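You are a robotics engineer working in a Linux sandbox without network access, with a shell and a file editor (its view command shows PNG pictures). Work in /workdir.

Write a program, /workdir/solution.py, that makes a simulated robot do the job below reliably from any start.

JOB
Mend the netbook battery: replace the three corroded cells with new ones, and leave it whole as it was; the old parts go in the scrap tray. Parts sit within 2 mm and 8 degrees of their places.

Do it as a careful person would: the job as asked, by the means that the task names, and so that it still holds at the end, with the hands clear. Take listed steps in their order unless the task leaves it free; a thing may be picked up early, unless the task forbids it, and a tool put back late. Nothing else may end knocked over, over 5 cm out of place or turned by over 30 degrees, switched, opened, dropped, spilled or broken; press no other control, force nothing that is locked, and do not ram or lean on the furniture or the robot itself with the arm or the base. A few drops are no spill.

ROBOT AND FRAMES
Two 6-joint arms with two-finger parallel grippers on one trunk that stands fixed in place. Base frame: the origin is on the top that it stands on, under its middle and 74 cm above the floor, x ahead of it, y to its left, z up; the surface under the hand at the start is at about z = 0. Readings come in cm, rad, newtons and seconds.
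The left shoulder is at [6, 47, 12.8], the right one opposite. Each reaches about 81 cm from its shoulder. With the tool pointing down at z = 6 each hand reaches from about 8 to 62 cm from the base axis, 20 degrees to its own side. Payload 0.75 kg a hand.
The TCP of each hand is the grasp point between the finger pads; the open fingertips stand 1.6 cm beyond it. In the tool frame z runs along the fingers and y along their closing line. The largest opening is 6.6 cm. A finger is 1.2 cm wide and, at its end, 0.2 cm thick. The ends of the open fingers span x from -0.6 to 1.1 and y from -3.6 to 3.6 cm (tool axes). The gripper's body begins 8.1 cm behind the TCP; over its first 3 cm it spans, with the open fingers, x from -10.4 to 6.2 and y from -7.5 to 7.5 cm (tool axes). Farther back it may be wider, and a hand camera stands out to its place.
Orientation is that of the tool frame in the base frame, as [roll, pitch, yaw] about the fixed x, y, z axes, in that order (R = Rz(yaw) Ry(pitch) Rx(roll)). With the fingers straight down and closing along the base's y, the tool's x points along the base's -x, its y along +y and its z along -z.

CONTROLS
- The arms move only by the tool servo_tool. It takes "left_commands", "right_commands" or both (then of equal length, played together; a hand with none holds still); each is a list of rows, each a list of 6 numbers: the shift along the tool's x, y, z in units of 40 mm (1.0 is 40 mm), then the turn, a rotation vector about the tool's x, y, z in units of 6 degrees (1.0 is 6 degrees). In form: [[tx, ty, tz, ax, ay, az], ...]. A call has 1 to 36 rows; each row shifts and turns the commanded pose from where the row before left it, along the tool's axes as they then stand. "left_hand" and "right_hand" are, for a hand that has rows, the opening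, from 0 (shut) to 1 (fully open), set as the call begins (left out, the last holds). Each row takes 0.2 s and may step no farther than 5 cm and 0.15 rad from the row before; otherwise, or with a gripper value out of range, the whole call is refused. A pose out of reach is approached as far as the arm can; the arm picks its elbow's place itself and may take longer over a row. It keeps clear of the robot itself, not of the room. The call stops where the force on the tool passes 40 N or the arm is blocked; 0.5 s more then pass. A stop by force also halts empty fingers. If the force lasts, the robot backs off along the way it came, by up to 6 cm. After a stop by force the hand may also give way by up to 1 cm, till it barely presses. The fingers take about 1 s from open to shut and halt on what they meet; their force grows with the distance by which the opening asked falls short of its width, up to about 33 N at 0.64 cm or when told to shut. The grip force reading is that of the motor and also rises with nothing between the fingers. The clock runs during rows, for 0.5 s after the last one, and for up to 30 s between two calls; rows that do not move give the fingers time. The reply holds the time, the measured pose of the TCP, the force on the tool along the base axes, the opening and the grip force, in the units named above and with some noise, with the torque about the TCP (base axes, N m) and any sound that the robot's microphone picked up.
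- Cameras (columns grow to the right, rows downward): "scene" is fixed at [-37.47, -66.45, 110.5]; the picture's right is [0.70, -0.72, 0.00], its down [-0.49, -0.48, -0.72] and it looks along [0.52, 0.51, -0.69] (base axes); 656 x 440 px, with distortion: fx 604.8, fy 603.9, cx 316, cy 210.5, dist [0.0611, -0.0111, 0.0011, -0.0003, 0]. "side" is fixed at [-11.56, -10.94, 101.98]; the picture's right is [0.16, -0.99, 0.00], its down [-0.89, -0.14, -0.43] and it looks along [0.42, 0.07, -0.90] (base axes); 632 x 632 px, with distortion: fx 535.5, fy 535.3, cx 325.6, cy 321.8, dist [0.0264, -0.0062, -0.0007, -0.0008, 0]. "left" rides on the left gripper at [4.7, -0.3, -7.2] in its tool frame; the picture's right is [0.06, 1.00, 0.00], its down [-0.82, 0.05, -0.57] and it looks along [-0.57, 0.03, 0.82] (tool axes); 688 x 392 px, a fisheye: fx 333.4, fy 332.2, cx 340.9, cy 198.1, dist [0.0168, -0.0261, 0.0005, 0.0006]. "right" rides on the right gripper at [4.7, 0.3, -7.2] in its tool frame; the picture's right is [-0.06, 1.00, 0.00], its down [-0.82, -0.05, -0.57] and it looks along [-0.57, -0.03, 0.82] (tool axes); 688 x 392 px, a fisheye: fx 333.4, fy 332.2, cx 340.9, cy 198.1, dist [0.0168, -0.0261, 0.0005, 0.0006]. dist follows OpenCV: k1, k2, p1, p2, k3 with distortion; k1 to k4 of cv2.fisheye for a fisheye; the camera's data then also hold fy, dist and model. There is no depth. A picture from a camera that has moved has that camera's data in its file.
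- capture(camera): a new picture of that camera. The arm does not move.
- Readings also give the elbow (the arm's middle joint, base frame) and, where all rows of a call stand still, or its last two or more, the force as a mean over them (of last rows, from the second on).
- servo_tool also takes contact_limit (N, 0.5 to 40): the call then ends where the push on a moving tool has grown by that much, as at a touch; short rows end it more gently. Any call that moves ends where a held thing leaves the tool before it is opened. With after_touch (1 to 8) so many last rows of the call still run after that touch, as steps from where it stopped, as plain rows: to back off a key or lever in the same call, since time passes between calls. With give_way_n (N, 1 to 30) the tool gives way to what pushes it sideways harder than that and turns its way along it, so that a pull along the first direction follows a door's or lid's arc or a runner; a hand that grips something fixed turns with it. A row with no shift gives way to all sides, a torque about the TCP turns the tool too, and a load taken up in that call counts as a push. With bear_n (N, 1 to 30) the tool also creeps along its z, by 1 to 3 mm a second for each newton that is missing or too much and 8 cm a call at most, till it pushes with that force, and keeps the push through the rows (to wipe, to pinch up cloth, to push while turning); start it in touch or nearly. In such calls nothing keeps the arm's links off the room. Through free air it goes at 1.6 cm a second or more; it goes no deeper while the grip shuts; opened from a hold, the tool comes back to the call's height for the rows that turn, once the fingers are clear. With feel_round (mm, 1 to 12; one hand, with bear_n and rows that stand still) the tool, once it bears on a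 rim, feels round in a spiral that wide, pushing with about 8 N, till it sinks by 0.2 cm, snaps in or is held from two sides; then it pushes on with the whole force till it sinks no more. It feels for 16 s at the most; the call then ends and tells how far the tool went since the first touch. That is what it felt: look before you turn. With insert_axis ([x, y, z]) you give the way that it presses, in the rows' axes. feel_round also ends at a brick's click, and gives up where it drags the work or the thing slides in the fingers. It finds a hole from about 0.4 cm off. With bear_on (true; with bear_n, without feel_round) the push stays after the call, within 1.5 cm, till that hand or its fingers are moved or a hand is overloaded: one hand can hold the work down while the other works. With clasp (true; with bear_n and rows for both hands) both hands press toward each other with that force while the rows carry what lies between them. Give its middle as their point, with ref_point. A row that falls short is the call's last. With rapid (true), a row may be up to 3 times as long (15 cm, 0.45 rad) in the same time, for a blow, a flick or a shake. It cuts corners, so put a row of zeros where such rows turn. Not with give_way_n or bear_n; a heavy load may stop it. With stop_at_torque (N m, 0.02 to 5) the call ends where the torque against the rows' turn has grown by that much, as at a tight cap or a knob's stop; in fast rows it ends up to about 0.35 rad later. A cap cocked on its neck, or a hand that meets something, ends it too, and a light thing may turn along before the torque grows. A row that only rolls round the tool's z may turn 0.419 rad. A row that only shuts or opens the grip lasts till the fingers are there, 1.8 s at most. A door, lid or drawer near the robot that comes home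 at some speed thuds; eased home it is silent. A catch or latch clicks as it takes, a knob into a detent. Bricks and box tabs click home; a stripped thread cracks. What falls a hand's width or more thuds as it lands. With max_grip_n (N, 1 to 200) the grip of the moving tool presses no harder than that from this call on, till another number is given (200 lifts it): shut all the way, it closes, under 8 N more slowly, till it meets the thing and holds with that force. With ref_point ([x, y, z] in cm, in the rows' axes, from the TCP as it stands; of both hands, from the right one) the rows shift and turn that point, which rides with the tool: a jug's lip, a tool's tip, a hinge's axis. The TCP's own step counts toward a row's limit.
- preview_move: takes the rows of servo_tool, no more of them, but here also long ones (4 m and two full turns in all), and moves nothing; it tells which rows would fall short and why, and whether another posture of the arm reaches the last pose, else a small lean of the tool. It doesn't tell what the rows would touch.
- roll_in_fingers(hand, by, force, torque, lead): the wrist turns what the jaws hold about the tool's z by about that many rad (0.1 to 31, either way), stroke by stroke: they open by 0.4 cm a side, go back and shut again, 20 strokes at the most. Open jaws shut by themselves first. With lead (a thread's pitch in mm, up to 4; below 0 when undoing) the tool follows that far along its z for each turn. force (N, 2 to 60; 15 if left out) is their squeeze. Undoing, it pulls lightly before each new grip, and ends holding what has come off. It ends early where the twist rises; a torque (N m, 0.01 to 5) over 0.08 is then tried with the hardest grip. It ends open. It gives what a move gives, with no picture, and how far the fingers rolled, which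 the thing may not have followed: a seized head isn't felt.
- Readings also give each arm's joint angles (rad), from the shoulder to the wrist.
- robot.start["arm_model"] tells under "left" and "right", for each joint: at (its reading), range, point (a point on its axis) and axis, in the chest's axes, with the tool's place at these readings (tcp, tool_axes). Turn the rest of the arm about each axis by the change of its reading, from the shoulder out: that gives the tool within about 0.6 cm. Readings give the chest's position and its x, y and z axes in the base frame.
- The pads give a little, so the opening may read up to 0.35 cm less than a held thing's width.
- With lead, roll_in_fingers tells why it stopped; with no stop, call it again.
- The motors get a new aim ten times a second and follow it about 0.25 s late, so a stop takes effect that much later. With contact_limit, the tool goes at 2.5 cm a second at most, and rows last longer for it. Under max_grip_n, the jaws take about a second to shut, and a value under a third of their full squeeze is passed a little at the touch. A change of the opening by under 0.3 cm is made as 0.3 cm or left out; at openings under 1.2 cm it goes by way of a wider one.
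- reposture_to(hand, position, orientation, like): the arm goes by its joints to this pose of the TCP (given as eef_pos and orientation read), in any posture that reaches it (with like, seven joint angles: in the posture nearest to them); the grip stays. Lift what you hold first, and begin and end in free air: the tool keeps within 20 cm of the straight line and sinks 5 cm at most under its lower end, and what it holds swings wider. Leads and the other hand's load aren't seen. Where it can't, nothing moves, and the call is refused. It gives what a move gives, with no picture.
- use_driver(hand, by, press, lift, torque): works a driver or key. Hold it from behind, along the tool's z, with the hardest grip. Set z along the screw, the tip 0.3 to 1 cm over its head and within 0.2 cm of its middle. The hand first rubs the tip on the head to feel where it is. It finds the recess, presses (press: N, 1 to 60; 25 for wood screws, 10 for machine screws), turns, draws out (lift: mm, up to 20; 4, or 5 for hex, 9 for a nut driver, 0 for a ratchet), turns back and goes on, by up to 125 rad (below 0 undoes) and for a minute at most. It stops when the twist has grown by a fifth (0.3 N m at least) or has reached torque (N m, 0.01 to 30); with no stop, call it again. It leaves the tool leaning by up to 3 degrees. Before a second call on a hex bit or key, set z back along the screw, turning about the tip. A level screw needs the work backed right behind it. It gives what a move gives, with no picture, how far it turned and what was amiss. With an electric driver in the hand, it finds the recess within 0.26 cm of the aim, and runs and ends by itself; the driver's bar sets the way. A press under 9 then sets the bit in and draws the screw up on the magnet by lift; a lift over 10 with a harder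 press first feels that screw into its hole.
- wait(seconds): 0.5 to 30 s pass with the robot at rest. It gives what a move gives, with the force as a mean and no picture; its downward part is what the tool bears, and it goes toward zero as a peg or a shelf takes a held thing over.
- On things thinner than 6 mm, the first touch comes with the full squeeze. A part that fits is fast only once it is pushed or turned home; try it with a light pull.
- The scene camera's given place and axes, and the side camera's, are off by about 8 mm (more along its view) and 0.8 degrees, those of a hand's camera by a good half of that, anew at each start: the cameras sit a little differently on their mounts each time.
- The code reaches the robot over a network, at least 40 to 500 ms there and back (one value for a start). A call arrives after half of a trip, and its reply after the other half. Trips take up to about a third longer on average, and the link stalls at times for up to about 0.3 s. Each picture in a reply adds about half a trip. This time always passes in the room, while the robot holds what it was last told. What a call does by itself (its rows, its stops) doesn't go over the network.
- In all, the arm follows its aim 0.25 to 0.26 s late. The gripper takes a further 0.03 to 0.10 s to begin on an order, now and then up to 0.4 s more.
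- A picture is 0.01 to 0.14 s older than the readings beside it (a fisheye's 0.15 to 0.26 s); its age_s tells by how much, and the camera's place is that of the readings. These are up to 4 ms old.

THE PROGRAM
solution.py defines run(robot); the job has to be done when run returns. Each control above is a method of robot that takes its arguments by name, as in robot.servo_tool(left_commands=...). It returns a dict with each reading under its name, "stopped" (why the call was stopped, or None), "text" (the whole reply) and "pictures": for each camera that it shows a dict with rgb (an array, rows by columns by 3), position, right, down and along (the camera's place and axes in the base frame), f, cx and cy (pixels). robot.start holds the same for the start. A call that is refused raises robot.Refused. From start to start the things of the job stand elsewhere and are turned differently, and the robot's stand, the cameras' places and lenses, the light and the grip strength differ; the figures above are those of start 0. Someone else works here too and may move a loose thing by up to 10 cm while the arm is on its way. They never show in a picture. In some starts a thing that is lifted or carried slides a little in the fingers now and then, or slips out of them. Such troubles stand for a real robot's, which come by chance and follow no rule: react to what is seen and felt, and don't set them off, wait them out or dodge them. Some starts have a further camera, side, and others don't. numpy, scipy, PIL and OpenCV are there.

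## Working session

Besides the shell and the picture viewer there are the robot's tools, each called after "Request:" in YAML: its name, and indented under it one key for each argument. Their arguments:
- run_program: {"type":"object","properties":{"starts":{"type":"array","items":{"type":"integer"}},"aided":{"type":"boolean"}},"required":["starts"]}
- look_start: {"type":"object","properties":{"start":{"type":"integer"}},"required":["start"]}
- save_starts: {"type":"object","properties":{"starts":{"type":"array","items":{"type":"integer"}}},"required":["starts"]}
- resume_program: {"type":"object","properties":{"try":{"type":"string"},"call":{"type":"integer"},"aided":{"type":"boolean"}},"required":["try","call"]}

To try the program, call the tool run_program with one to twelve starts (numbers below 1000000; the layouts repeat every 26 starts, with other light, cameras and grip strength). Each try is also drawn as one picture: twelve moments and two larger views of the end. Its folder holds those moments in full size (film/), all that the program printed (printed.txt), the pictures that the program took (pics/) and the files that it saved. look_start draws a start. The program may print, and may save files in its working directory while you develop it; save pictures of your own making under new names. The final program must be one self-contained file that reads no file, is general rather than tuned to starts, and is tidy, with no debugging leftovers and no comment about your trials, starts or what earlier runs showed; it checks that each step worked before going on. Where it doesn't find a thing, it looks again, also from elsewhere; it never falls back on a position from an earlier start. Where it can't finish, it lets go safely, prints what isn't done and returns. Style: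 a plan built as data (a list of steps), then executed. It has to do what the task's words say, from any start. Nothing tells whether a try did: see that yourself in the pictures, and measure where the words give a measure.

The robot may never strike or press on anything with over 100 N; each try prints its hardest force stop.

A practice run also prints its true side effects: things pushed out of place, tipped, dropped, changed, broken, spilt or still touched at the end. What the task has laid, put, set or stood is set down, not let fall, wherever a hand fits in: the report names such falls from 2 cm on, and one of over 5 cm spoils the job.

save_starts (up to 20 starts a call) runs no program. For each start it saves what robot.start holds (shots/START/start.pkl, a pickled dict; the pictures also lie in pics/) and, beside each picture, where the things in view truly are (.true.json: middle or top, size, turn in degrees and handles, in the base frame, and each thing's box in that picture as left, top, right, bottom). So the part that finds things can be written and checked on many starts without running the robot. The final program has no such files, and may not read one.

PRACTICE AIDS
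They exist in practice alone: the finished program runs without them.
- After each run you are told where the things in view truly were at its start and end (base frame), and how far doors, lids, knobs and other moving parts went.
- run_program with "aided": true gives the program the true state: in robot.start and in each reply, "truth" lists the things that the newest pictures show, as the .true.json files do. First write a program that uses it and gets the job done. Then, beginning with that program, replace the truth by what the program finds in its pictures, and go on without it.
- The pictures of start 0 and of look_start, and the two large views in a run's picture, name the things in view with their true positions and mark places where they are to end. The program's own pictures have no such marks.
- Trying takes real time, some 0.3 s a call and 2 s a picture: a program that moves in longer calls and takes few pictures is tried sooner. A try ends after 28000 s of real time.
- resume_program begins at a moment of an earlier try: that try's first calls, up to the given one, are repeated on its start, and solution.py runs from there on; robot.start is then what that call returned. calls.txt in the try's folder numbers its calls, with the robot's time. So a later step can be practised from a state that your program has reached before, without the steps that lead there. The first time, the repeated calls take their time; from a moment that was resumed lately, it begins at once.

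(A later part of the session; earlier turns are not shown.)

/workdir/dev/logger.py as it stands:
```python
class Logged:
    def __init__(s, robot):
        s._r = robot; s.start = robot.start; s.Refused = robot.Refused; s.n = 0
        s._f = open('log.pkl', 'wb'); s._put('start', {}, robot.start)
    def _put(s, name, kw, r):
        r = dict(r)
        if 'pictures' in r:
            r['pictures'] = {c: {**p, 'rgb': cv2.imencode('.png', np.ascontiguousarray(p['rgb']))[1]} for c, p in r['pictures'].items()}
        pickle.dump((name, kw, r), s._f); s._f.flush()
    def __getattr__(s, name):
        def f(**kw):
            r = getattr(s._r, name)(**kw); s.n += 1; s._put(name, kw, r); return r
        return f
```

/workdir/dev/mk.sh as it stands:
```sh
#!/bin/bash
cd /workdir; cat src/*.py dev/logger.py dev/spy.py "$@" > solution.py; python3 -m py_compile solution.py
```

Request:
run_program:
  starts: [218,212,221,211,202]

```text
start 218: the program ran to its end; ended at 262 s after 160 calls; force stops 0; side effects: none; picture: runs/047_start218/film.png
truly, at the start (base frame, cm): green cell middle [49.5, 22.7, 0.9], turned -99.0 degrees; green cell middle [46.9, 33.1, 0.9], turned 164.0 degrees; green cell middle [42.6, 49.9, 0.9], turned -22.0 degrees; battery lid middle [35.6, 18.0, 2.2], turned -90.0 degrees; scrap tray top [41.3, -8.9, 0.4], turned -96.0 degrees; scrap tray middle [41.3, -8.9, 1.2], turned -96.0 degrees; battery case middle [35.6, 18.0, 1.4], turned -90.0 degrees; cell rest middle [37.6, 41.5, 0.7], turned -90.0 degrees; battery leaflet middle [65.0, 15.8, 13.3], turned -96.0 degrees
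truly, at the end (base frame, cm): protection board middle [35.5, 17.9, 2.6], turned -90.0 degrees; green cell middle [49.5, 40.3, 0.9], turned -79.0 degrees; green cell middle [46.9, 33.1, 0.9], turned 164.0 degrees; green cell middle [42.6, 49.9, 0.9], turned -22.0 degrees; battery lid middle [27.9, 13.2, 1.3], turned -95.0 degrees; corroded cell middle [35.4, 24.8, 1.2], turned -90.0 degrees; corroded cell middle [35.4, 17.9, 1.2], turned -90.0 degrees; corroded cell middle [35.5, 11.0, 1.2], turned -90.0 degrees; scrap tray top [41.2, -9.0, 0.4], turned -96.0 degrees; battery case middle [35.5, 17.9, 1.4], turned -90.0 degrees; cell rest middle [37.6, 41.5, 0.7], turned -90.0 degrees; scrap tray middle [41.2, -9.0, 1.2], turned -96.0 degrees; battery leaflet middle [65.0, 15.8, 13.3], turned -96.0 degrees
no place 0 1.049225
gap 1 0.28
  taken, hold [ 0.59  0.03  1.05 -3.14 -0.    0.06]
  lid moved [ 0.13 -1.34  0.02  0.    0.    0.07]
no place 2 1.5
The battery is mended.

start 212: the program ran to its end; ended at 258 s after 163 calls; force stops 0; side effects: none; picture: runs/047_start212/film.png
truly, at the start (base frame, cm): green cell middle [45.8, 49.3, 0.9], turned -174.0 degrees; green cell middle [40.0, 17.9, 0.9], turned -104.0 degrees; green cell middle [23.1, 29.2, 0.9], turned -69.0 degrees; battery lid middle [30.6, 18.0, 2.2], turned -90.0 degrees; scrap tray top [29.9, -6.2, 0.4], turned -67.0 degrees; cell rest middle [32.6, 41.5, 0.7], turned -90.0 degrees; battery case middle [30.6, 18.0, 1.4], turned -90.0 degrees
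truly, at the end (base frame, cm): protection board middle [30.4, 17.7, 2.6], turned -90.0 degrees; green cell middle [45.8, 49.3, 0.9], turned -174.0 degrees; green cell middle [37.6, 7.5, 0.9], turned -104.0 degrees; green cell middle [23.1, 29.2, 0.9], turned -69.0 degrees; battery lid middle [20.4, 10.5, 1.3], turned 74.0 degrees; corroded cell middle [30.3, 24.6, 1.2], turned -90.0 degrees; corroded cell middle [30.3, 17.7, 1.2], turned -90.0 degrees; corroded cell middle [30.3, 10.8, 1.2], turned -90.0 degrees; scrap tray top [29.9, -6.2, 0.4], turned -67.0 degrees; battery case middle [30.3, 17.7, 1.4], turned -90.0 degrees; cell rest middle [32.6, 41.5, 0.7], turned -90.0 degrees; scrap tray middle [29.9, -6.2, 1.2], turned -67.0 degrees; battery leaflet middle [57.9, 13.1, 13.3], turned -94.0 degrees
gap 0 0.35
  taken, hold [ 0.49  0.01  0.86 -3.14 -0.01  0.05]
  lid moved [-0.    1.75  0.    0.    0.   -0.05]
no place 1 1.75
no place 2 -0.5
The battery is mended.

start 221: the program ran to its end; ended at 281 s after 163 calls; force stops 0; side effects: none; picture: runs/047_start221/film.png
truly, at the start (base frame, cm): green cell middle [22.1, 45.5, 0.9], turned 42.0 degrees; green cell middle [21.8, 29.6, 0.9], turned -31.0 degrees; green cell middle [50.0, 34.1, 0.9], turned -162.0 degrees; battery lid middle [30.6, 18.0, 2.2], turned -90.0 degrees; scrap tray top [21.9, -6.6, 0.4], turned -101.0 degrees; cell rest middle [32.6, 41.5, 0.7], turned -90.0 degrees; battery case middle [30.6, 18.0, 1.4], turned -90.0 degrees
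truly, at the end (base frame, cm): protection board middle [30.7, 17.7, 2.6], turned -90.0 degrees; green cell middle [22.1, 45.5, 0.9], turned 42.0 degrees; green cell middle [21.8, 29.6, 0.9], turned -31.0 degrees; green cell middle [44.1, 27.3, 0.9], turned -161.0 degrees; battery lid middle [56.6, 40.4, 1.3], turned 15.0 degrees; corroded cell middle [30.7, 24.6, 1.2], turned -90.0 degrees; corroded cell middle [30.8, 17.7, 1.2], turned -90.0 degrees; corroded cell middle [30.8, 10.8, 1.2], turned -90.0 degrees; scrap tray top [21.9, -6.6, 0.4], turned -101.0 degrees; battery case middle [30.7, 17.7, 1.4], turned -90.0 degrees; cell rest middle [32.6, 41.5, 0.7], turned -90.0 degrees; scrap tray middle [21.9, -6.6, 1.2], turned -101.0 degrees; battery leaflet middle [56.0, 6.8, 13.3], turned -104.0 degrees
no place 0 0.5
no place 1 -1.59845
gap 2 0.27
  taken, hold [0.45 0.01 1.18 0.01 2.8  0.  ]
  lid moved [ 0.2   1.36 -0.09  0.    0.   -0.06]
The battery is mended.

start 211: the program ran to its end; ended at 256 s after 163 calls; force stops 0; side effects: none; picture: runs/047_start211/film.png
truly, at the start (base frame, cm): green cell middle [46.9, 29.2, 0.9], turned -38.0 degrees; green cell middle [41.7, 18.3, 0.9], turned 72.0 degrees; green cell middle [45.9, 39.7, 0.9], turned -109.0 degrees; battery lid middle [35.6, 23.0, 2.2], turned -90.0 degrees; scrap tray top [28.4, -4.4, 0.4], turned -110.0 degrees; cell rest middle [37.6, 46.5, 0.7], turned -90.0 degrees; battery case middle [35.6, 23.0, 1.4], turned -90.0 degrees; battery leaflet middle [63.6, 22.0, 13.3], turned -83.0 degrees
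truly, at the end (base frame, cm): protection board middle [35.5, 22.8, 2.6], turned -90.0 degrees; green cell middle [46.9, 29.2, 0.9], turned -38.0 degrees; green cell middle [28.9, 18.7, 0.9], turned 72.0 degrees; green cell middle [45.9, 39.7, 0.9], turned -109.0 degrees; battery lid middle [45.8, 9.5, 1.3], turned -112.0 degrees; corroded cell middle [35.5, 29.7, 1.2], turned -90.0 degrees; corroded cell middle [35.5, 22.8, 1.2], turned -90.0 degrees; corroded cell middle [35.6, 15.9, 1.2], turned -90.0 degrees; scrap tray top [28.4, -4.4, 0.4], turned -110.0 degrees; battery case middle [35.5, 22.8, 1.4], turned -90.0 degrees; cell rest middle [37.6, 46.5, 0.7], turned -90.0 degrees; scrap tray middle [28.4, -4.4, 1.2], turned -110.0 degrees; battery leaflet middle [63.6, 22.0, 13.3], turned -83.0 degrees
no place 0 -0.7
gap 1 0.26
  taken, hold [ 0.56  0.01  0.88  0.   -3.13  0.  ]
  lid moved [ 0.34  1.62 -0.05  0.    0.   -0.08]
no place 2 0.25
The battery is mended.

start 202: the program ran to its end; ended at 427 s after 242 calls; force stops 0; side effects: none; picture: runs/047_start202/film.png
truly, at the start (base frame, cm): green cell middle [43.4, 28.4, 0.9], turned 112.0 degrees; green cell middle [23.8, 32.4, 0.9], turned 176.0 degrees; green cell middle [22.6, 17.0, 0.9], turned 109.0 degrees; battery lid middle [35.6, 18.0, 2.2], turned -90.0 degrees; scrap tray top [40.3, -10.3, 0.4], turned -129.0 degrees; cell rest middle [37.6, 41.5, 0.7], turned -90.0 degrees; scrap tray middle [40.3, -10.3, 1.2], turned -129.0 degrees; battery case middle [35.6, 18.0, 1.4], turned -90.0 degrees; battery leaflet middle [65.7, 20.6, 13.3], turned -90.0 degrees
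truly, at the end (base frame, cm): protection board middle [35.5, 17.7, 2.6], turned -89.0 degrees; green cell middle [49.2, 44.2, 0.9], turned 111.0 degrees; green cell middle [23.6, 31.0, 0.9], turned 176.0 degrees; green cell middle [27.8, 21.3, 0.9], turned 110.0 degrees; battery lid middle [43.6, 17.4, 1.3], turned -64.0 degrees; corroded cell middle [35.3, 24.6, 1.2], turned -89.0 degrees; corroded cell middle [35.5, 17.7, 1.2], turned -89.0 degrees; corroded cell middle [35.6, 10.8, 1.2], turned -89.0 degrees; scrap tray top [40.3, -10.3, 0.4], turned -129.0 degrees; battery case middle [35.5, 17.7, 1.4], turned -89.0 degrees; cell rest middle [37.7, 41.9, 0.7], turned -93.0 degrees; scrap tray middle [40.3, -10.3, 1.2], turned -129.0 degrees; battery leaflet middle [65.7, 20.6, 13.3], turned -90.0 degrees
gap 0 0.26
crowd 0: the new cell slipped out of the fingers
no place 0 -0.25
gap 1 0.32
  taken, hold [0.57 0.01 0.99 0.   2.76 0.  ]
  lid moved [-0.01  1.42  0.01  0.    0.   -0.1 ]
gap 2 0.27
  taken, hold [0.35 0.01 0.99 0.   3.13 0.  ]
  lid moved [ 0.18 -1.04 -0.03  0.    0.    0.08]
The battery is mended.
```

```bash
cd /workdir; cp -r src dev/src_047; diff <(cat runs/031_start106/solution.py | sed -n '/^    print("The battery is mended.")/,$p') <(cat solution.py | sed -n '/^    print("The battery is mended.")/,$p') | grep '^<' | cut -c3-140 | tail -42; ls dev | grep -i -E "slip|drop|chaos|fault"
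```

```text
_wrap(Arm, 'push', lambda s, r, force, *a: note('   push', s.side[0], force[2], 'tip', apply(s.pose, TIP), s.reading('contact_force'), s.h
SEED=1
_F = {'n': 0, 'k': None, 'rng': None}
_go = Worker.go
def _faulty_go(s, *a, **k):
    _go(s, *a, **k)
    if s.held and _F['k'] is not None:
        _F['n'] += 1
        if _F['n'] == _F['k']:
            _F['k'] = None
            note('DROP', s.held.kind.name, _p(s.arm.pose @ s.hold))
            s.arm.play([s.arm.aim] * 3, s.held.kind.width + 1.2); s.arm.play([s.arm.aim] * 3, 0)
            s.check_hold()
Worker.go = _faulty_go
_attempt2 = attempt
def attempt(job, title, action, *a):
    if _F['rng'] is None: _F['rng'] = np.random.default_rng(int(abs(job.arm.read_pose[0, 3]) * 100) + SEED)
    _F['n'], _F['k'] = 0, int(_F['rng'].choice([1, 1, 2, 2, 3, 9]))
    return _attempt2(job, title, action, *a)
fault.py
```

```bash
cd /workdir; dev/mk.sh; (echo; echo SEED=7; cat dev/fault.py) >> solution.py; python3 -c "import ast;ast.parse(open('solution.py').read())"; grep -c SEED solution.py
```

```text
2
```

Request:
run_program:
  starts: [226,204,207,211,214,222]

```text
start 226: the program ran to its end; ended at 264 s after 166 calls; force stops 0; side effects: none; picture: runs/048_start226/film.png
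truly, at the start (base frame, cm): green cell middle [6.7, 31.2, 0.9], turned 105.0 degrees; green cell middle [38.4, 44.6, 0.9], turned -111.0 degrees; green cell middle [13.0, 22.8, 0.9], turned 131.0 degrees; battery lid middle [25.6, 23.0, 2.2], turned -90.0 degrees; scrap tray top [29.6, -0.5, 0.4], turned -106.0 degrees; cell rest middle [27.6, 46.5, 0.7], turned -90.0 degrees; battery case middle [25.6, 23.0, 1.4], turned -90.0 degrees; battery leaflet middle [55.4, 30.6, 13.3], turned -95.0 degrees
truly, at the end (base frame, cm): protection board middle [16.7, 10.9, 0.5], turned -84.0 degrees; green cell middle [6.7, 31.2, 0.9], turned 105.0 degrees; green cell middle [38.4, 44.6, 0.9], turned -111.0 degrees; green cell middle [13.0, 22.8, 0.9], turned 131.0 degrees; battery lid middle [33.1, 23.1, 1.3], turned -90.0 degrees; corroded cell middle [25.4, 29.9, 1.1], turned -90.0 degrees; corroded cell middle [25.4, 23.0, 1.2], turned -90.0 degrees; corroded cell middle [25.3, 16.1, 1.2], turned -90.0 degrees; scrap tray top [29.6, -0.5, 0.4], turned -106.0 degrees; battery case middle [25.3, 23.0, 1.4], turned -90.0 degrees; cell rest middle [27.6, 46.5, 0.7], turned -90.0 degrees; battery leaflet middle [55.4, 30.6, 13.3], turned -95.0 degrees; scrap tray middle [29.6, -0.5, 1.2], turned -106.0 degrees
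take the lid off: the lid slipped out of the fingers
lift the board out: the board slipped out of the fingers
lift the board out: the board is not to be found
lift the board out: the board is not to be found
lift the board out: the board is not to be found
Not done: lift the board out; put corroded cell 1 in the scrap tray; put co

start 204: the program ran to its end; ended at 468 s after 279 calls; force stops 0; side effects: pack case was pushed out of place; picture: runs/048_start204/film.png
truly, at the start (base frame, cm): green cell middle [45.6, 36.5, 0.9], turned -81.0 degrees; green cell middle [20.6, 41.4, 0.9], turned -119.0 degrees; green cell middle [39.6, 12.2, 0.9], turned -90.0 degrees; battery lid middle [30.6, 18.0, 2.2], turned -90.0 degrees; scrap tray top [24.6, -7.5, 0.4], turned -114.0 degrees; cell rest middle [32.6, 41.5, 0.7], turned -90.0 degrees; battery case middle [30.6, 18.0, 1.4], turned -90.0 degrees
truly, at the end (base frame, cm): protection board middle [17.6, 17.3, 0.5], turned -90.0 degrees; green cell middle [45.6, 36.5, 0.9], turned -81.0 degrees; green cell middle [20.6, 41.4, 0.9], turned -119.0 degrees; green cell middle [39.6, 12.2, 0.9], turned -90.0 degrees; battery lid middle [23.5, 18.3, 1.3], turned -88.0 degrees; corroded cell middle [41.0, -6.0, 1.2], turned -125.0 degrees; corroded cell middle [58.2, 38.8, 0.9], turned -68.0 degrees; corroded cell middle [21.8, -6.7, 1.3], turned -114.0 degrees; scrap tray top [25.0, -7.9, 0.4], turned -114.0 degrees; cell rest middle [32.6, 41.5, 0.7], turned -90.0 degrees; battery case middle [37.0, -11.7, 1.4], turned -125.0 degrees; scrap tray middle [25.0, -7.9, 1.2], turned -114.0 degrees; battery leaflet middle [58.0, 9.4, 13.3], turned -81.0 degrees
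take the lid off: the lid slipped out of the fingers
lift the board out: the board slipped out of the fingers
put corroded cell 1 in the scrap tray: the corroded cell slipped out of the
put corroded cell 2 in the scrap tray: the corroded cell slipped out of the
put corroded cell 2 in the scrap tray: the corroded cell does not get down 
put corroded cell 2 in the scrap tray: the corroded cell does not get down 
put corroded cell 2 in the scrap tray: there is no room for the corroded ce
Not done: put corroded cell 2 in the scrap tray; put corroded cell 3 in the

start 207: the program ran to its end; ended at 223 s after 133 calls; force stops 1, the hardest at 40 N; side effects: none; picture: runs/048_start207/film.png
truly, at the start (base frame, cm): green cell middle [14.2, 33.2, 0.9], turned 59.0 degrees; green cell middle [39.3, 19.0, 0.9], turned -114.0 degrees; green cell middle [39.4, 31.6, 0.9], turned 1.0 degrees; battery lid middle [30.6, 18.0, 2.2], turned -90.0 degrees; scrap tray top [35.4, -11.0, 0.4], turned -130.0 degrees; scrap tray middle [35.4, -11.0, 1.2], turned -130.0 degrees; battery case middle [30.6, 18.0, 1.4], turned -90.0 degrees; cell rest middle [32.6, 41.5, 0.7], turned -90.0 degrees; battery leaflet middle [56.5, 21.1, 13.3], turned -87.0 degrees
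truly, at the end (base frame, cm): green cell middle [14.2, 33.2, 0.9], turned 59.0 degrees; green cell middle [39.3, 19.0, 0.9], turned -114.0 degrees; green cell middle [39.4, 31.6, 0.9], turned 1.0 degrees; battery lid middle [29.8, 17.9, 2.6], turned -90.0 degrees; scrap tray top [35.6, -10.8, 0.4], turned -130.0 degrees; cell rest middle [32.6, 41.5, 0.7], turned -90.0 degrees; battery case middle [30.6, 17.9, 1.4], turned -89.0 degrees; scrap tray middle [35.6, -10.8, 1.2], turned -130.0 degrees; battery leaflet middle [56.5, 21.1, 13.3], turned -87.0 degrees
take the lid off: the lid slipped out of the fingers
take the lid off: the lid cannot be measured
take the lid off: the lid cannot be measured
take the lid off: the lid cannot be measured
Not done: take the lid off; lift the board out; put corroded cell 1 in the

start 211: the program ran to its end; ended at 678 s after 454 calls; force stops 0; side effects: none; picture: runs/048_start211/film.png
truly, at the start (base frame, cm): green cell middle [46.9, 29.2, 0.9], turned -38.0 degrees; green cell middle [41.7, 18.3, 0.9], turned 72.0 degrees; green cell middle [45.9, 39.7, 0.9], turned -109.0 degrees; battery lid middle [35.6, 23.0, 2.2], turned -90.0 degrees; scrap tray top [28.4, -4.4, 0.4], turned -110.0 degrees; cell rest middle [37.6, 46.5, 0.7], turned -90.0 degrees; battery case middle [35.6, 23.0, 1.4], turned -90.0 degrees; battery leaflet middle [63.6, 22.0, 13.3], turned -83.0 degrees
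truly, at the end (base frame, cm): green cell middle [35.7, 22.7, 1.1], turned -89.0 degrees; green cell middle [35.9, 15.8, 1.2], turned -89.0 degrees; green cell middle [35.6, 29.6, 1.2], turned -89.0 degrees; battery lid middle [35.7, 22.7, 2.2], turned -89.0 degrees; corroded cell middle [29.2, -4.7, 1.3], turned -110.0 degrees; corroded cell middle [31.9, -5.7, 1.3], turned -110.0 degrees; corroded cell middle [25.3, -3.2, 1.3], turned -109.0 degrees; scrap tray top [28.4, -4.4, 0.4], turned -110.0 degrees; battery case middle [35.7, 22.7, 1.4], turned -89.0 degrees; cell rest middle [37.6, 46.5, 0.7], turned -90.0 degrees; scrap tray middle [28.4, -4.4, 1.2], turned -110.0 degrees; battery leaflet middle [63.6, 22.0, 13.3], turned -83.0 degrees
take the lid off: the lid slipped out of the fingers
lift the board out: the board slipped out of the fingers
put corroded cell 2 in the scrap tray: the corroded cell slipped out of the
put corroded cell 3 in the scrap tray: the corroded cell slipped out of the
lay new cell 1 in, red end to plus: the new cell slipped out of the fingers
lay new cell 2 in, red end to plus: the new cell slipped out of the fingers
lay new cell 3 in, red end to plus: the new cell slipped out of the fingers
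put the board back: the board slipped out of the fingers
put the lid on: the lid slipped out of the fingers
The battery is mended.

start 214: the program ran to its end; ended at 992 s after 570 calls; force stops 0; side effects: none; picture: runs/048_start214/film.png
truly, at the start (base frame, cm): green cell middle [38.3, 28.7, 0.9], turned 94.0 degrees; green cell middle [19.1, 25.5, 0.9], turned -96.0 degrees; green cell middle [9.6, 32.4, 0.9], turned -112.0 degrees; battery lid middle [30.6, 18.0, 2.2], turned -90.0 degrees; scrap tray top [19.0, 3.5, 0.4], turned -96.0 degrees; cell rest middle [32.6, 41.5, 0.7], turned -90.0 degrees; battery case middle [30.6, 18.0, 1.4], turned -90.0 degrees; battery leaflet middle [53.1, 6.0, 13.3], turned -85.0 degrees
truly, at the end (base frame, cm): green cell middle [30.2, 17.9, 1.2], turned -89.0 degrees; green cell middle [30.4, 11.0, 1.2], turned -89.0 degrees; green cell middle [30.3, 24.8, 1.2], turned -89.0 degrees; battery lid middle [30.3, 17.8, 2.2], turned -89.0 degrees; corroded cell middle [19.3, 3.6, 1.3], turned 84.0 degrees; corroded cell middle [22.3, 3.2, 1.3], turned 85.0 degrees; corroded cell middle [15.4, 3.9, 1.3], turned 85.0 degrees; scrap tray top [18.9, 3.6, 0.4], turned -96.0 degrees; battery case middle [30.3, 17.8, 1.4], turned -89.0 degrees; cell rest middle [32.6, 41.5, 0.7], turned -90.0 degrees; scrap tray middle [18.9, 3.6, 1.2], turned -96.0 degrees; battery leaflet middle [53.1, 6.0, 13.3], turned -85.0 degrees
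take the lid off: the lid slipped out of the fingers
lift the board out: the board slipped out of the fingers
put corroded cell 1 in the scrap tray: the corroded cell slipped out of the
put corroded cell 3 in the scrap tray: the corroded cell slipped out of the
put corroded cell 3 in the scrap tray: the scrap tray cannot be measured
lay new cell 2 in, red end to plus: the new cell slipped out of the fingers
lay new cell 3 in, red end to plus: the new cell slipped out of the fingers
put the board back: the board slipped out of the fingers
put the lid on: the lid slipped out of the fingers
The battery is mended.

start 222: the program ran to its end; ended at 533 s after 327 calls; force stops 0; side effects: pack case was pushed out of place; picture: runs/048_start222/film.png
truly, at the start (base frame, cm): green cell middle [23.7, 37.1, 0.9], turned -159.0 degrees; green cell middle [46.3, 10.9, 0.9], turned 86.0 degrees; green cell middle [42.5, 25.0, 0.9], turned 42.0 degrees; battery lid middle [35.6, 18.0, 2.2], turned -90.0 degrees; scrap tray top [42.4, -9.4, 0.4], turned -76.0 degrees; battery case middle [35.6, 18.0, 1.4], turned -90.0 degrees; cell rest middle [37.6, 41.5, 0.7], turned -90.0 degrees; scrap tray middle [42.4, -9.4, 1.2], turned -76.0 degrees
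truly, at the end (base frame, cm): protection board middle [22.7, 17.8, 0.5], turned -90.0 degrees; green cell middle [25.1, 30.6, 0.9], turned -169.0 degrees; green cell middle [27.1, 0.7, 0.9], turned -89.0 degrees; green cell middle [42.5, 25.0, 0.9], turned 42.0 degrees; battery lid middle [27.2, 18.6, 1.3], turned -89.0 degrees; corroded cell middle [41.9, -8.6, 1.3], turned -76.0 degrees; corroded cell middle [45.6, -7.5, 1.3], turned -75.0 degrees; corroded cell middle [39.9, -10.0, 1.3], turned -74.0 degrees; scrap tray top [42.8, -9.2, 0.4], turned -74.0 degrees; battery case middle [38.7, 41.8, 2.3], turned 8.0 degrees; cell rest middle [37.6, 41.7, 0.7], turned -88.0 degrees; scrap tray middle [42.8, -9.2, 1.2], turned -74.0 degrees; battery leaflet middle [66.3, 20.8, 13.3], turned -90.0 degrees
take the lid off: the lid slipped out of the fingers
lift the board out: the board slipped out of the fingers
put corroded cell 2 in the scrap tray: the corroded cell slipped out of the
lay new cell 1 in, red end to plus: the new cell slipped out of the fingers
lay new cell 1 in, red end to plus: the case is not to be found
lay new cell 1 in, red end to plus: the case is not to be found
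lay new cell 1 in, red end to plus: the case is not to be found
Not done: lay new cell 1 in, red end to plus; lay new cell 2 in, red end to
```

```bash
cd /workdir; awk '/STEP put corroded cell 2/{f=1} f' runs/048_start204/notes.txt | head -34 | sed 's/ sd \[[^]]*\]//; s/  */ /g' | cut -c1-125; echo; tac runs/048_start222/notes.txt | awk '{a[NR]=$0} /DROP/{n=NR; exit} END{for(i=n;i>n-28&&i>0;i--) print a[i]}' | sed 's/ sd \[[^]]*\]//; s/  */ /g' | cut -c1-125
```

```text
[128] STEP put corroded cell 2 in the scrap tray t 222
[130] refit case OK (30.18 16.90 0.03 y-88.9 p0.0) sh 1.00 iv 1.00 n 202 d [-0.07 -0.02 0.03 0.01 -0.02 -0. ]
[132] refit case OK (30.24 16.81 0.09 y-88.9 p0.0) sh 1.00 iv 0.68 n 120 d [0.1 0.06 0.09 0.01 0.01 0.03]
[133] settle l z 2.67 [ 0.04 -0.04 0.11 -0.3 ]
[134] refit case OK (30.24 16.81 0.09 y-88.8 p0.0) sh 1.00 iv 0.32 n 56 d [-0. -0. 0. 0.01 0.01 0.01]
[135] settle l z 2.47 [ 0.1 -0.04 0.06 -0.2 ]
[137] grip (2.05,) 2.07
[139] grip (0,) 1.68
[141] hold corroded cell w 1.68 sh 0.94 iv 0.69 n 69 d [-0.15 -0.05 0.04 -0. -3.57 0.66]
[142] DROP corroded cell (30.09 16.99 5.99 y-87.4 p3.3)
[144] TROUBLE the corroded cell slipped out of the fingers ['scrap:1610', 'rise:1149', '_faulty_go:1892', 'check_hold:1078']
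[144] RECOVER
[145] grip (0.37,) 0.39
[148] refit scrap tray OK (24.12 -7.57 -0.16 y66.4 p0.0) sh 1.00 iv 1.00 n 160 d [ 0.01 0.02 -0.16 -0. 0.01 0.04]
[148] unseen -0.04
[150] recognise corroded cell True (30.23 16.87 1.99 y-88.9 p-8.7)
[150] STEP put corroded cell 2 in the scrap tray t 256
[152] refit corroded cell OK (30.24 16.90 2.08 y-88.8 p-7.3) sh 0.96 iv 1.00 n 100 d [-0.04 0.01 0.09 -0. -1.32 0.06]
[155] settle l z 3.49 [-0.1 0.05 -0.08 -0.25]
[156] refit corroded cell OK (30.23 16.91 2.09 y-88.7 p-7.3) sh 0.97 iv 1.00 n 103 d [-0.01 -0.01 0.01 0. 0.01 0.09]
[158] settle l z 3.30 [-0.01 -0.1 0.06 0.1 ]
[160] grip (2.05,) 2.05
[162] grip (0,) 1.68
[164] hold corroded cell w 1.68 sh 0.97 iv 0.71 n 73 d [ 0.09 -0.03 -0.13 -0. -0.87 0.12]
[167] hold corroded cell w 1.68 sh 1.00 iv 0.71 n 74 d [-0. 0.01 0.02 -0. -0.13 -0.11]
[167] refit scrap tray OK (24.07 -7.55 -0.13 y66.5 p0.0) sh 0.62 iv 0.59 n 77 d [-0. 0.05 -0.13 -0.11 -0.04 0.02]
[171] settle l z 3.03 [-0.13 0.18 -0.34 -0.53]
[173] hold corroded cell w 1.68 sh 0.92 iv 0.72 n 72 d [ 0.03 0. -0.19 -0. -2.11 -0.2 ]
[174] lower False (27.28 -8.95 1.18 y-113.5 p0.0) [0.63 0.58 2.33 3.99]
[177] hold corroded cell w 1.68 sh 0.92 iv 0.70 n 68 d [ 0.01 -0.02 0.03 -0. 0.04 0.69]
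[177] refit scrap tray OK (24.12 -7.66 -0.15 y66.3 p0.0) sh 0.98 iv 0.52 n 82 d [-0.08 -0.08 -0.15 -0.1 -0.07 -0.14]
[181] settle l z 3.17 [-0.21 0.02 -0.16 -0.52]
[183] hold corroded cell w 1.68 sh 0.94 iv 0.70 n 70 d [-0.01 -0.01 0.04 -0. -2.58 0.07]
[184] lower False (27.32 -9.07 1.15 y-113.7 p0.0) [0.44 0.53 2.36 4.2 ]

[231] DROP new cell (34.03 9.55 5.02 y-92.4 p0.6)
[233] TROUBLE the new cell slipped out of the fingers ['fit_cell:1672', 'seat:1380', 'travel:1136', '_faulty_go:1892', 'check
[233] RECOVER
[234] grip (0.37,) 0.39
[237] recognise new cell True (34.04 9.20 1.92 y-95.0 p-7.3)
[237] STEP lay new cell 1 in, red end to plus t 402
[239] refit case OK (34.18 16.15 0.00 y-92.4 p0.0) sh 0.77 iv 0.90 n 217 d [ 0.09 -0.02 0. 0.02 -0.03 0.04]
[241] refit new cell OK (34.05 9.26 1.82 y-95.2 p-11.0) sh 0.96 iv 0.90 n 93 d [-0.05 0.01 -0.11 -0. 3.71 -0.21]
[242] settle l z 3.23 [-0.1 -0.02 0.04 -0.26]
[243] refit new cell OK (34.06 9.26 1.85 y-95.2 p-11.1) sh 1.00 iv 1.00 n 104 d [-0.01 0.01 0.02 -0. 0.06 -0. ]
[246] settle l z 3.05 [0.04 0.17 0.01 0.12]
[248] grip (2.05,) 2.1
[250] grip (0,) 1.68
[252] hold new cell w 1.68 sh 1.00 iv 0.76 n 79 d [-0.06 0. -0.13 0. 2.8 0.23]
[254] hold new cell w 1.68 sh 1.00 iv 0.76 n 79 d [ 0.04 0. 0.07 -0. 1.5 -0.18]
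[254] refit case FAIL (34.18 16.15 0.00 y-92.4 p0.0) sh 0.08 iv 0.56 n 15 d [ 0.02 -1.05 -0.02 0. -0.02 7.69]
[256] hold new cell w 1.68 sh 0.97 iv 0.75 n 77 d [ 0. 0. 0.01 0. -0.07 -0.08]
[256] recognise case False (34.18 16.15 0.00 y-92.4 p0.0)
[258] hold new cell w 1.68 sh 1.00 iv 0.76 n 79 d [ 0. -0. 0. 0. -0.04 0.03]
[258] recognise case False (34.18 16.15 0.00 y-92.4 p0.0)
[260] hold new cell w 1.68 sh 0.94 iv 0.75 n 76 d [ 0. 0. 0.01 0. -0.17 0. ]
[260] recognise case False (34.18 16.15 0.00 y-92.4 p0.0)
[262] hold new cell w 1.68 sh 1.00 iv 0.76 n 79 d [-0. -0. -0. 0. 0.03 0.04]
[262] recognise case False (34.18 16.15 0.00 y-92.4 p0.0)
[264] hold new cell w 1.68 sh 0.67 iv 0.74 n 65 d [ 0.08 -0. 0.1 -0. -9.63 -0.28]
[264] recognise case False (34.18 16.15 0.00 y-92.4 p0.0)
[266] hold new cell w 1.68 sh 0.89 iv 0.74 n 73 d [-0.01 -0. -0.02 -0. -0.08 0.09]
[266] recognise case False (34.18 16.15 0.00 y-92.4 p0.0)
```

```bash
cd /workdir; ls; ls dev | head -80; wc -l src/*.py; ls runs | tail -8
```

```text
__pycache__
cache
data
dev
pics
runs
shots
solution.py
src
start0
view
base.py
e.py
e1.py
e10.py
e11.py
e12.py
e13.py
e14.py
e15.py
e16.py
e17.py
e18.py
e19.py
e2.py
e20.py
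e3.py
e4.py
e5.py
e6.py
e7.py
e8.py
e9.py
err.pkl
err2.pkl
fault.py
final_v1.py
harvest.py
id1.py
id2.py
id3.py
id4.py
lib.py
logger.py
mk.sh
mont.py
mv.py
n.sh
pics.py
rig0.py
rp.py
s.sh
spy.py
src_040
src_047
sub.py
sum.sh
sv.py
t.py
t1.py
t10.py
t11.py
t12.py
t13.py
t14.py
t15.py
t16.py
t17.py
t18.py
t19.py
t2.py
t20.py
t21.py
t22.py
t23.py
t24.py
t25.py
t26.py
t27.py
t28.py
t29.py
t3.py
t30.py
t31.py
t32.py
t33.py
t34.py
t35.py
t36.py
t37.py
t4.py
   12 src/00_head.py
   74 src/10_geometry.py
  287 src/20_vision.py
   33 src/25_hand.py
   88 src/30_models.py
  292 src/40_arm.py
  200 src/50_table.py
  411 src/60_worker.py
  397 src/70_job.py
 1794 total
047_start218
047_start221
048_start204
048_start207
048_start211
048_start214
048_start222
048_start226
```

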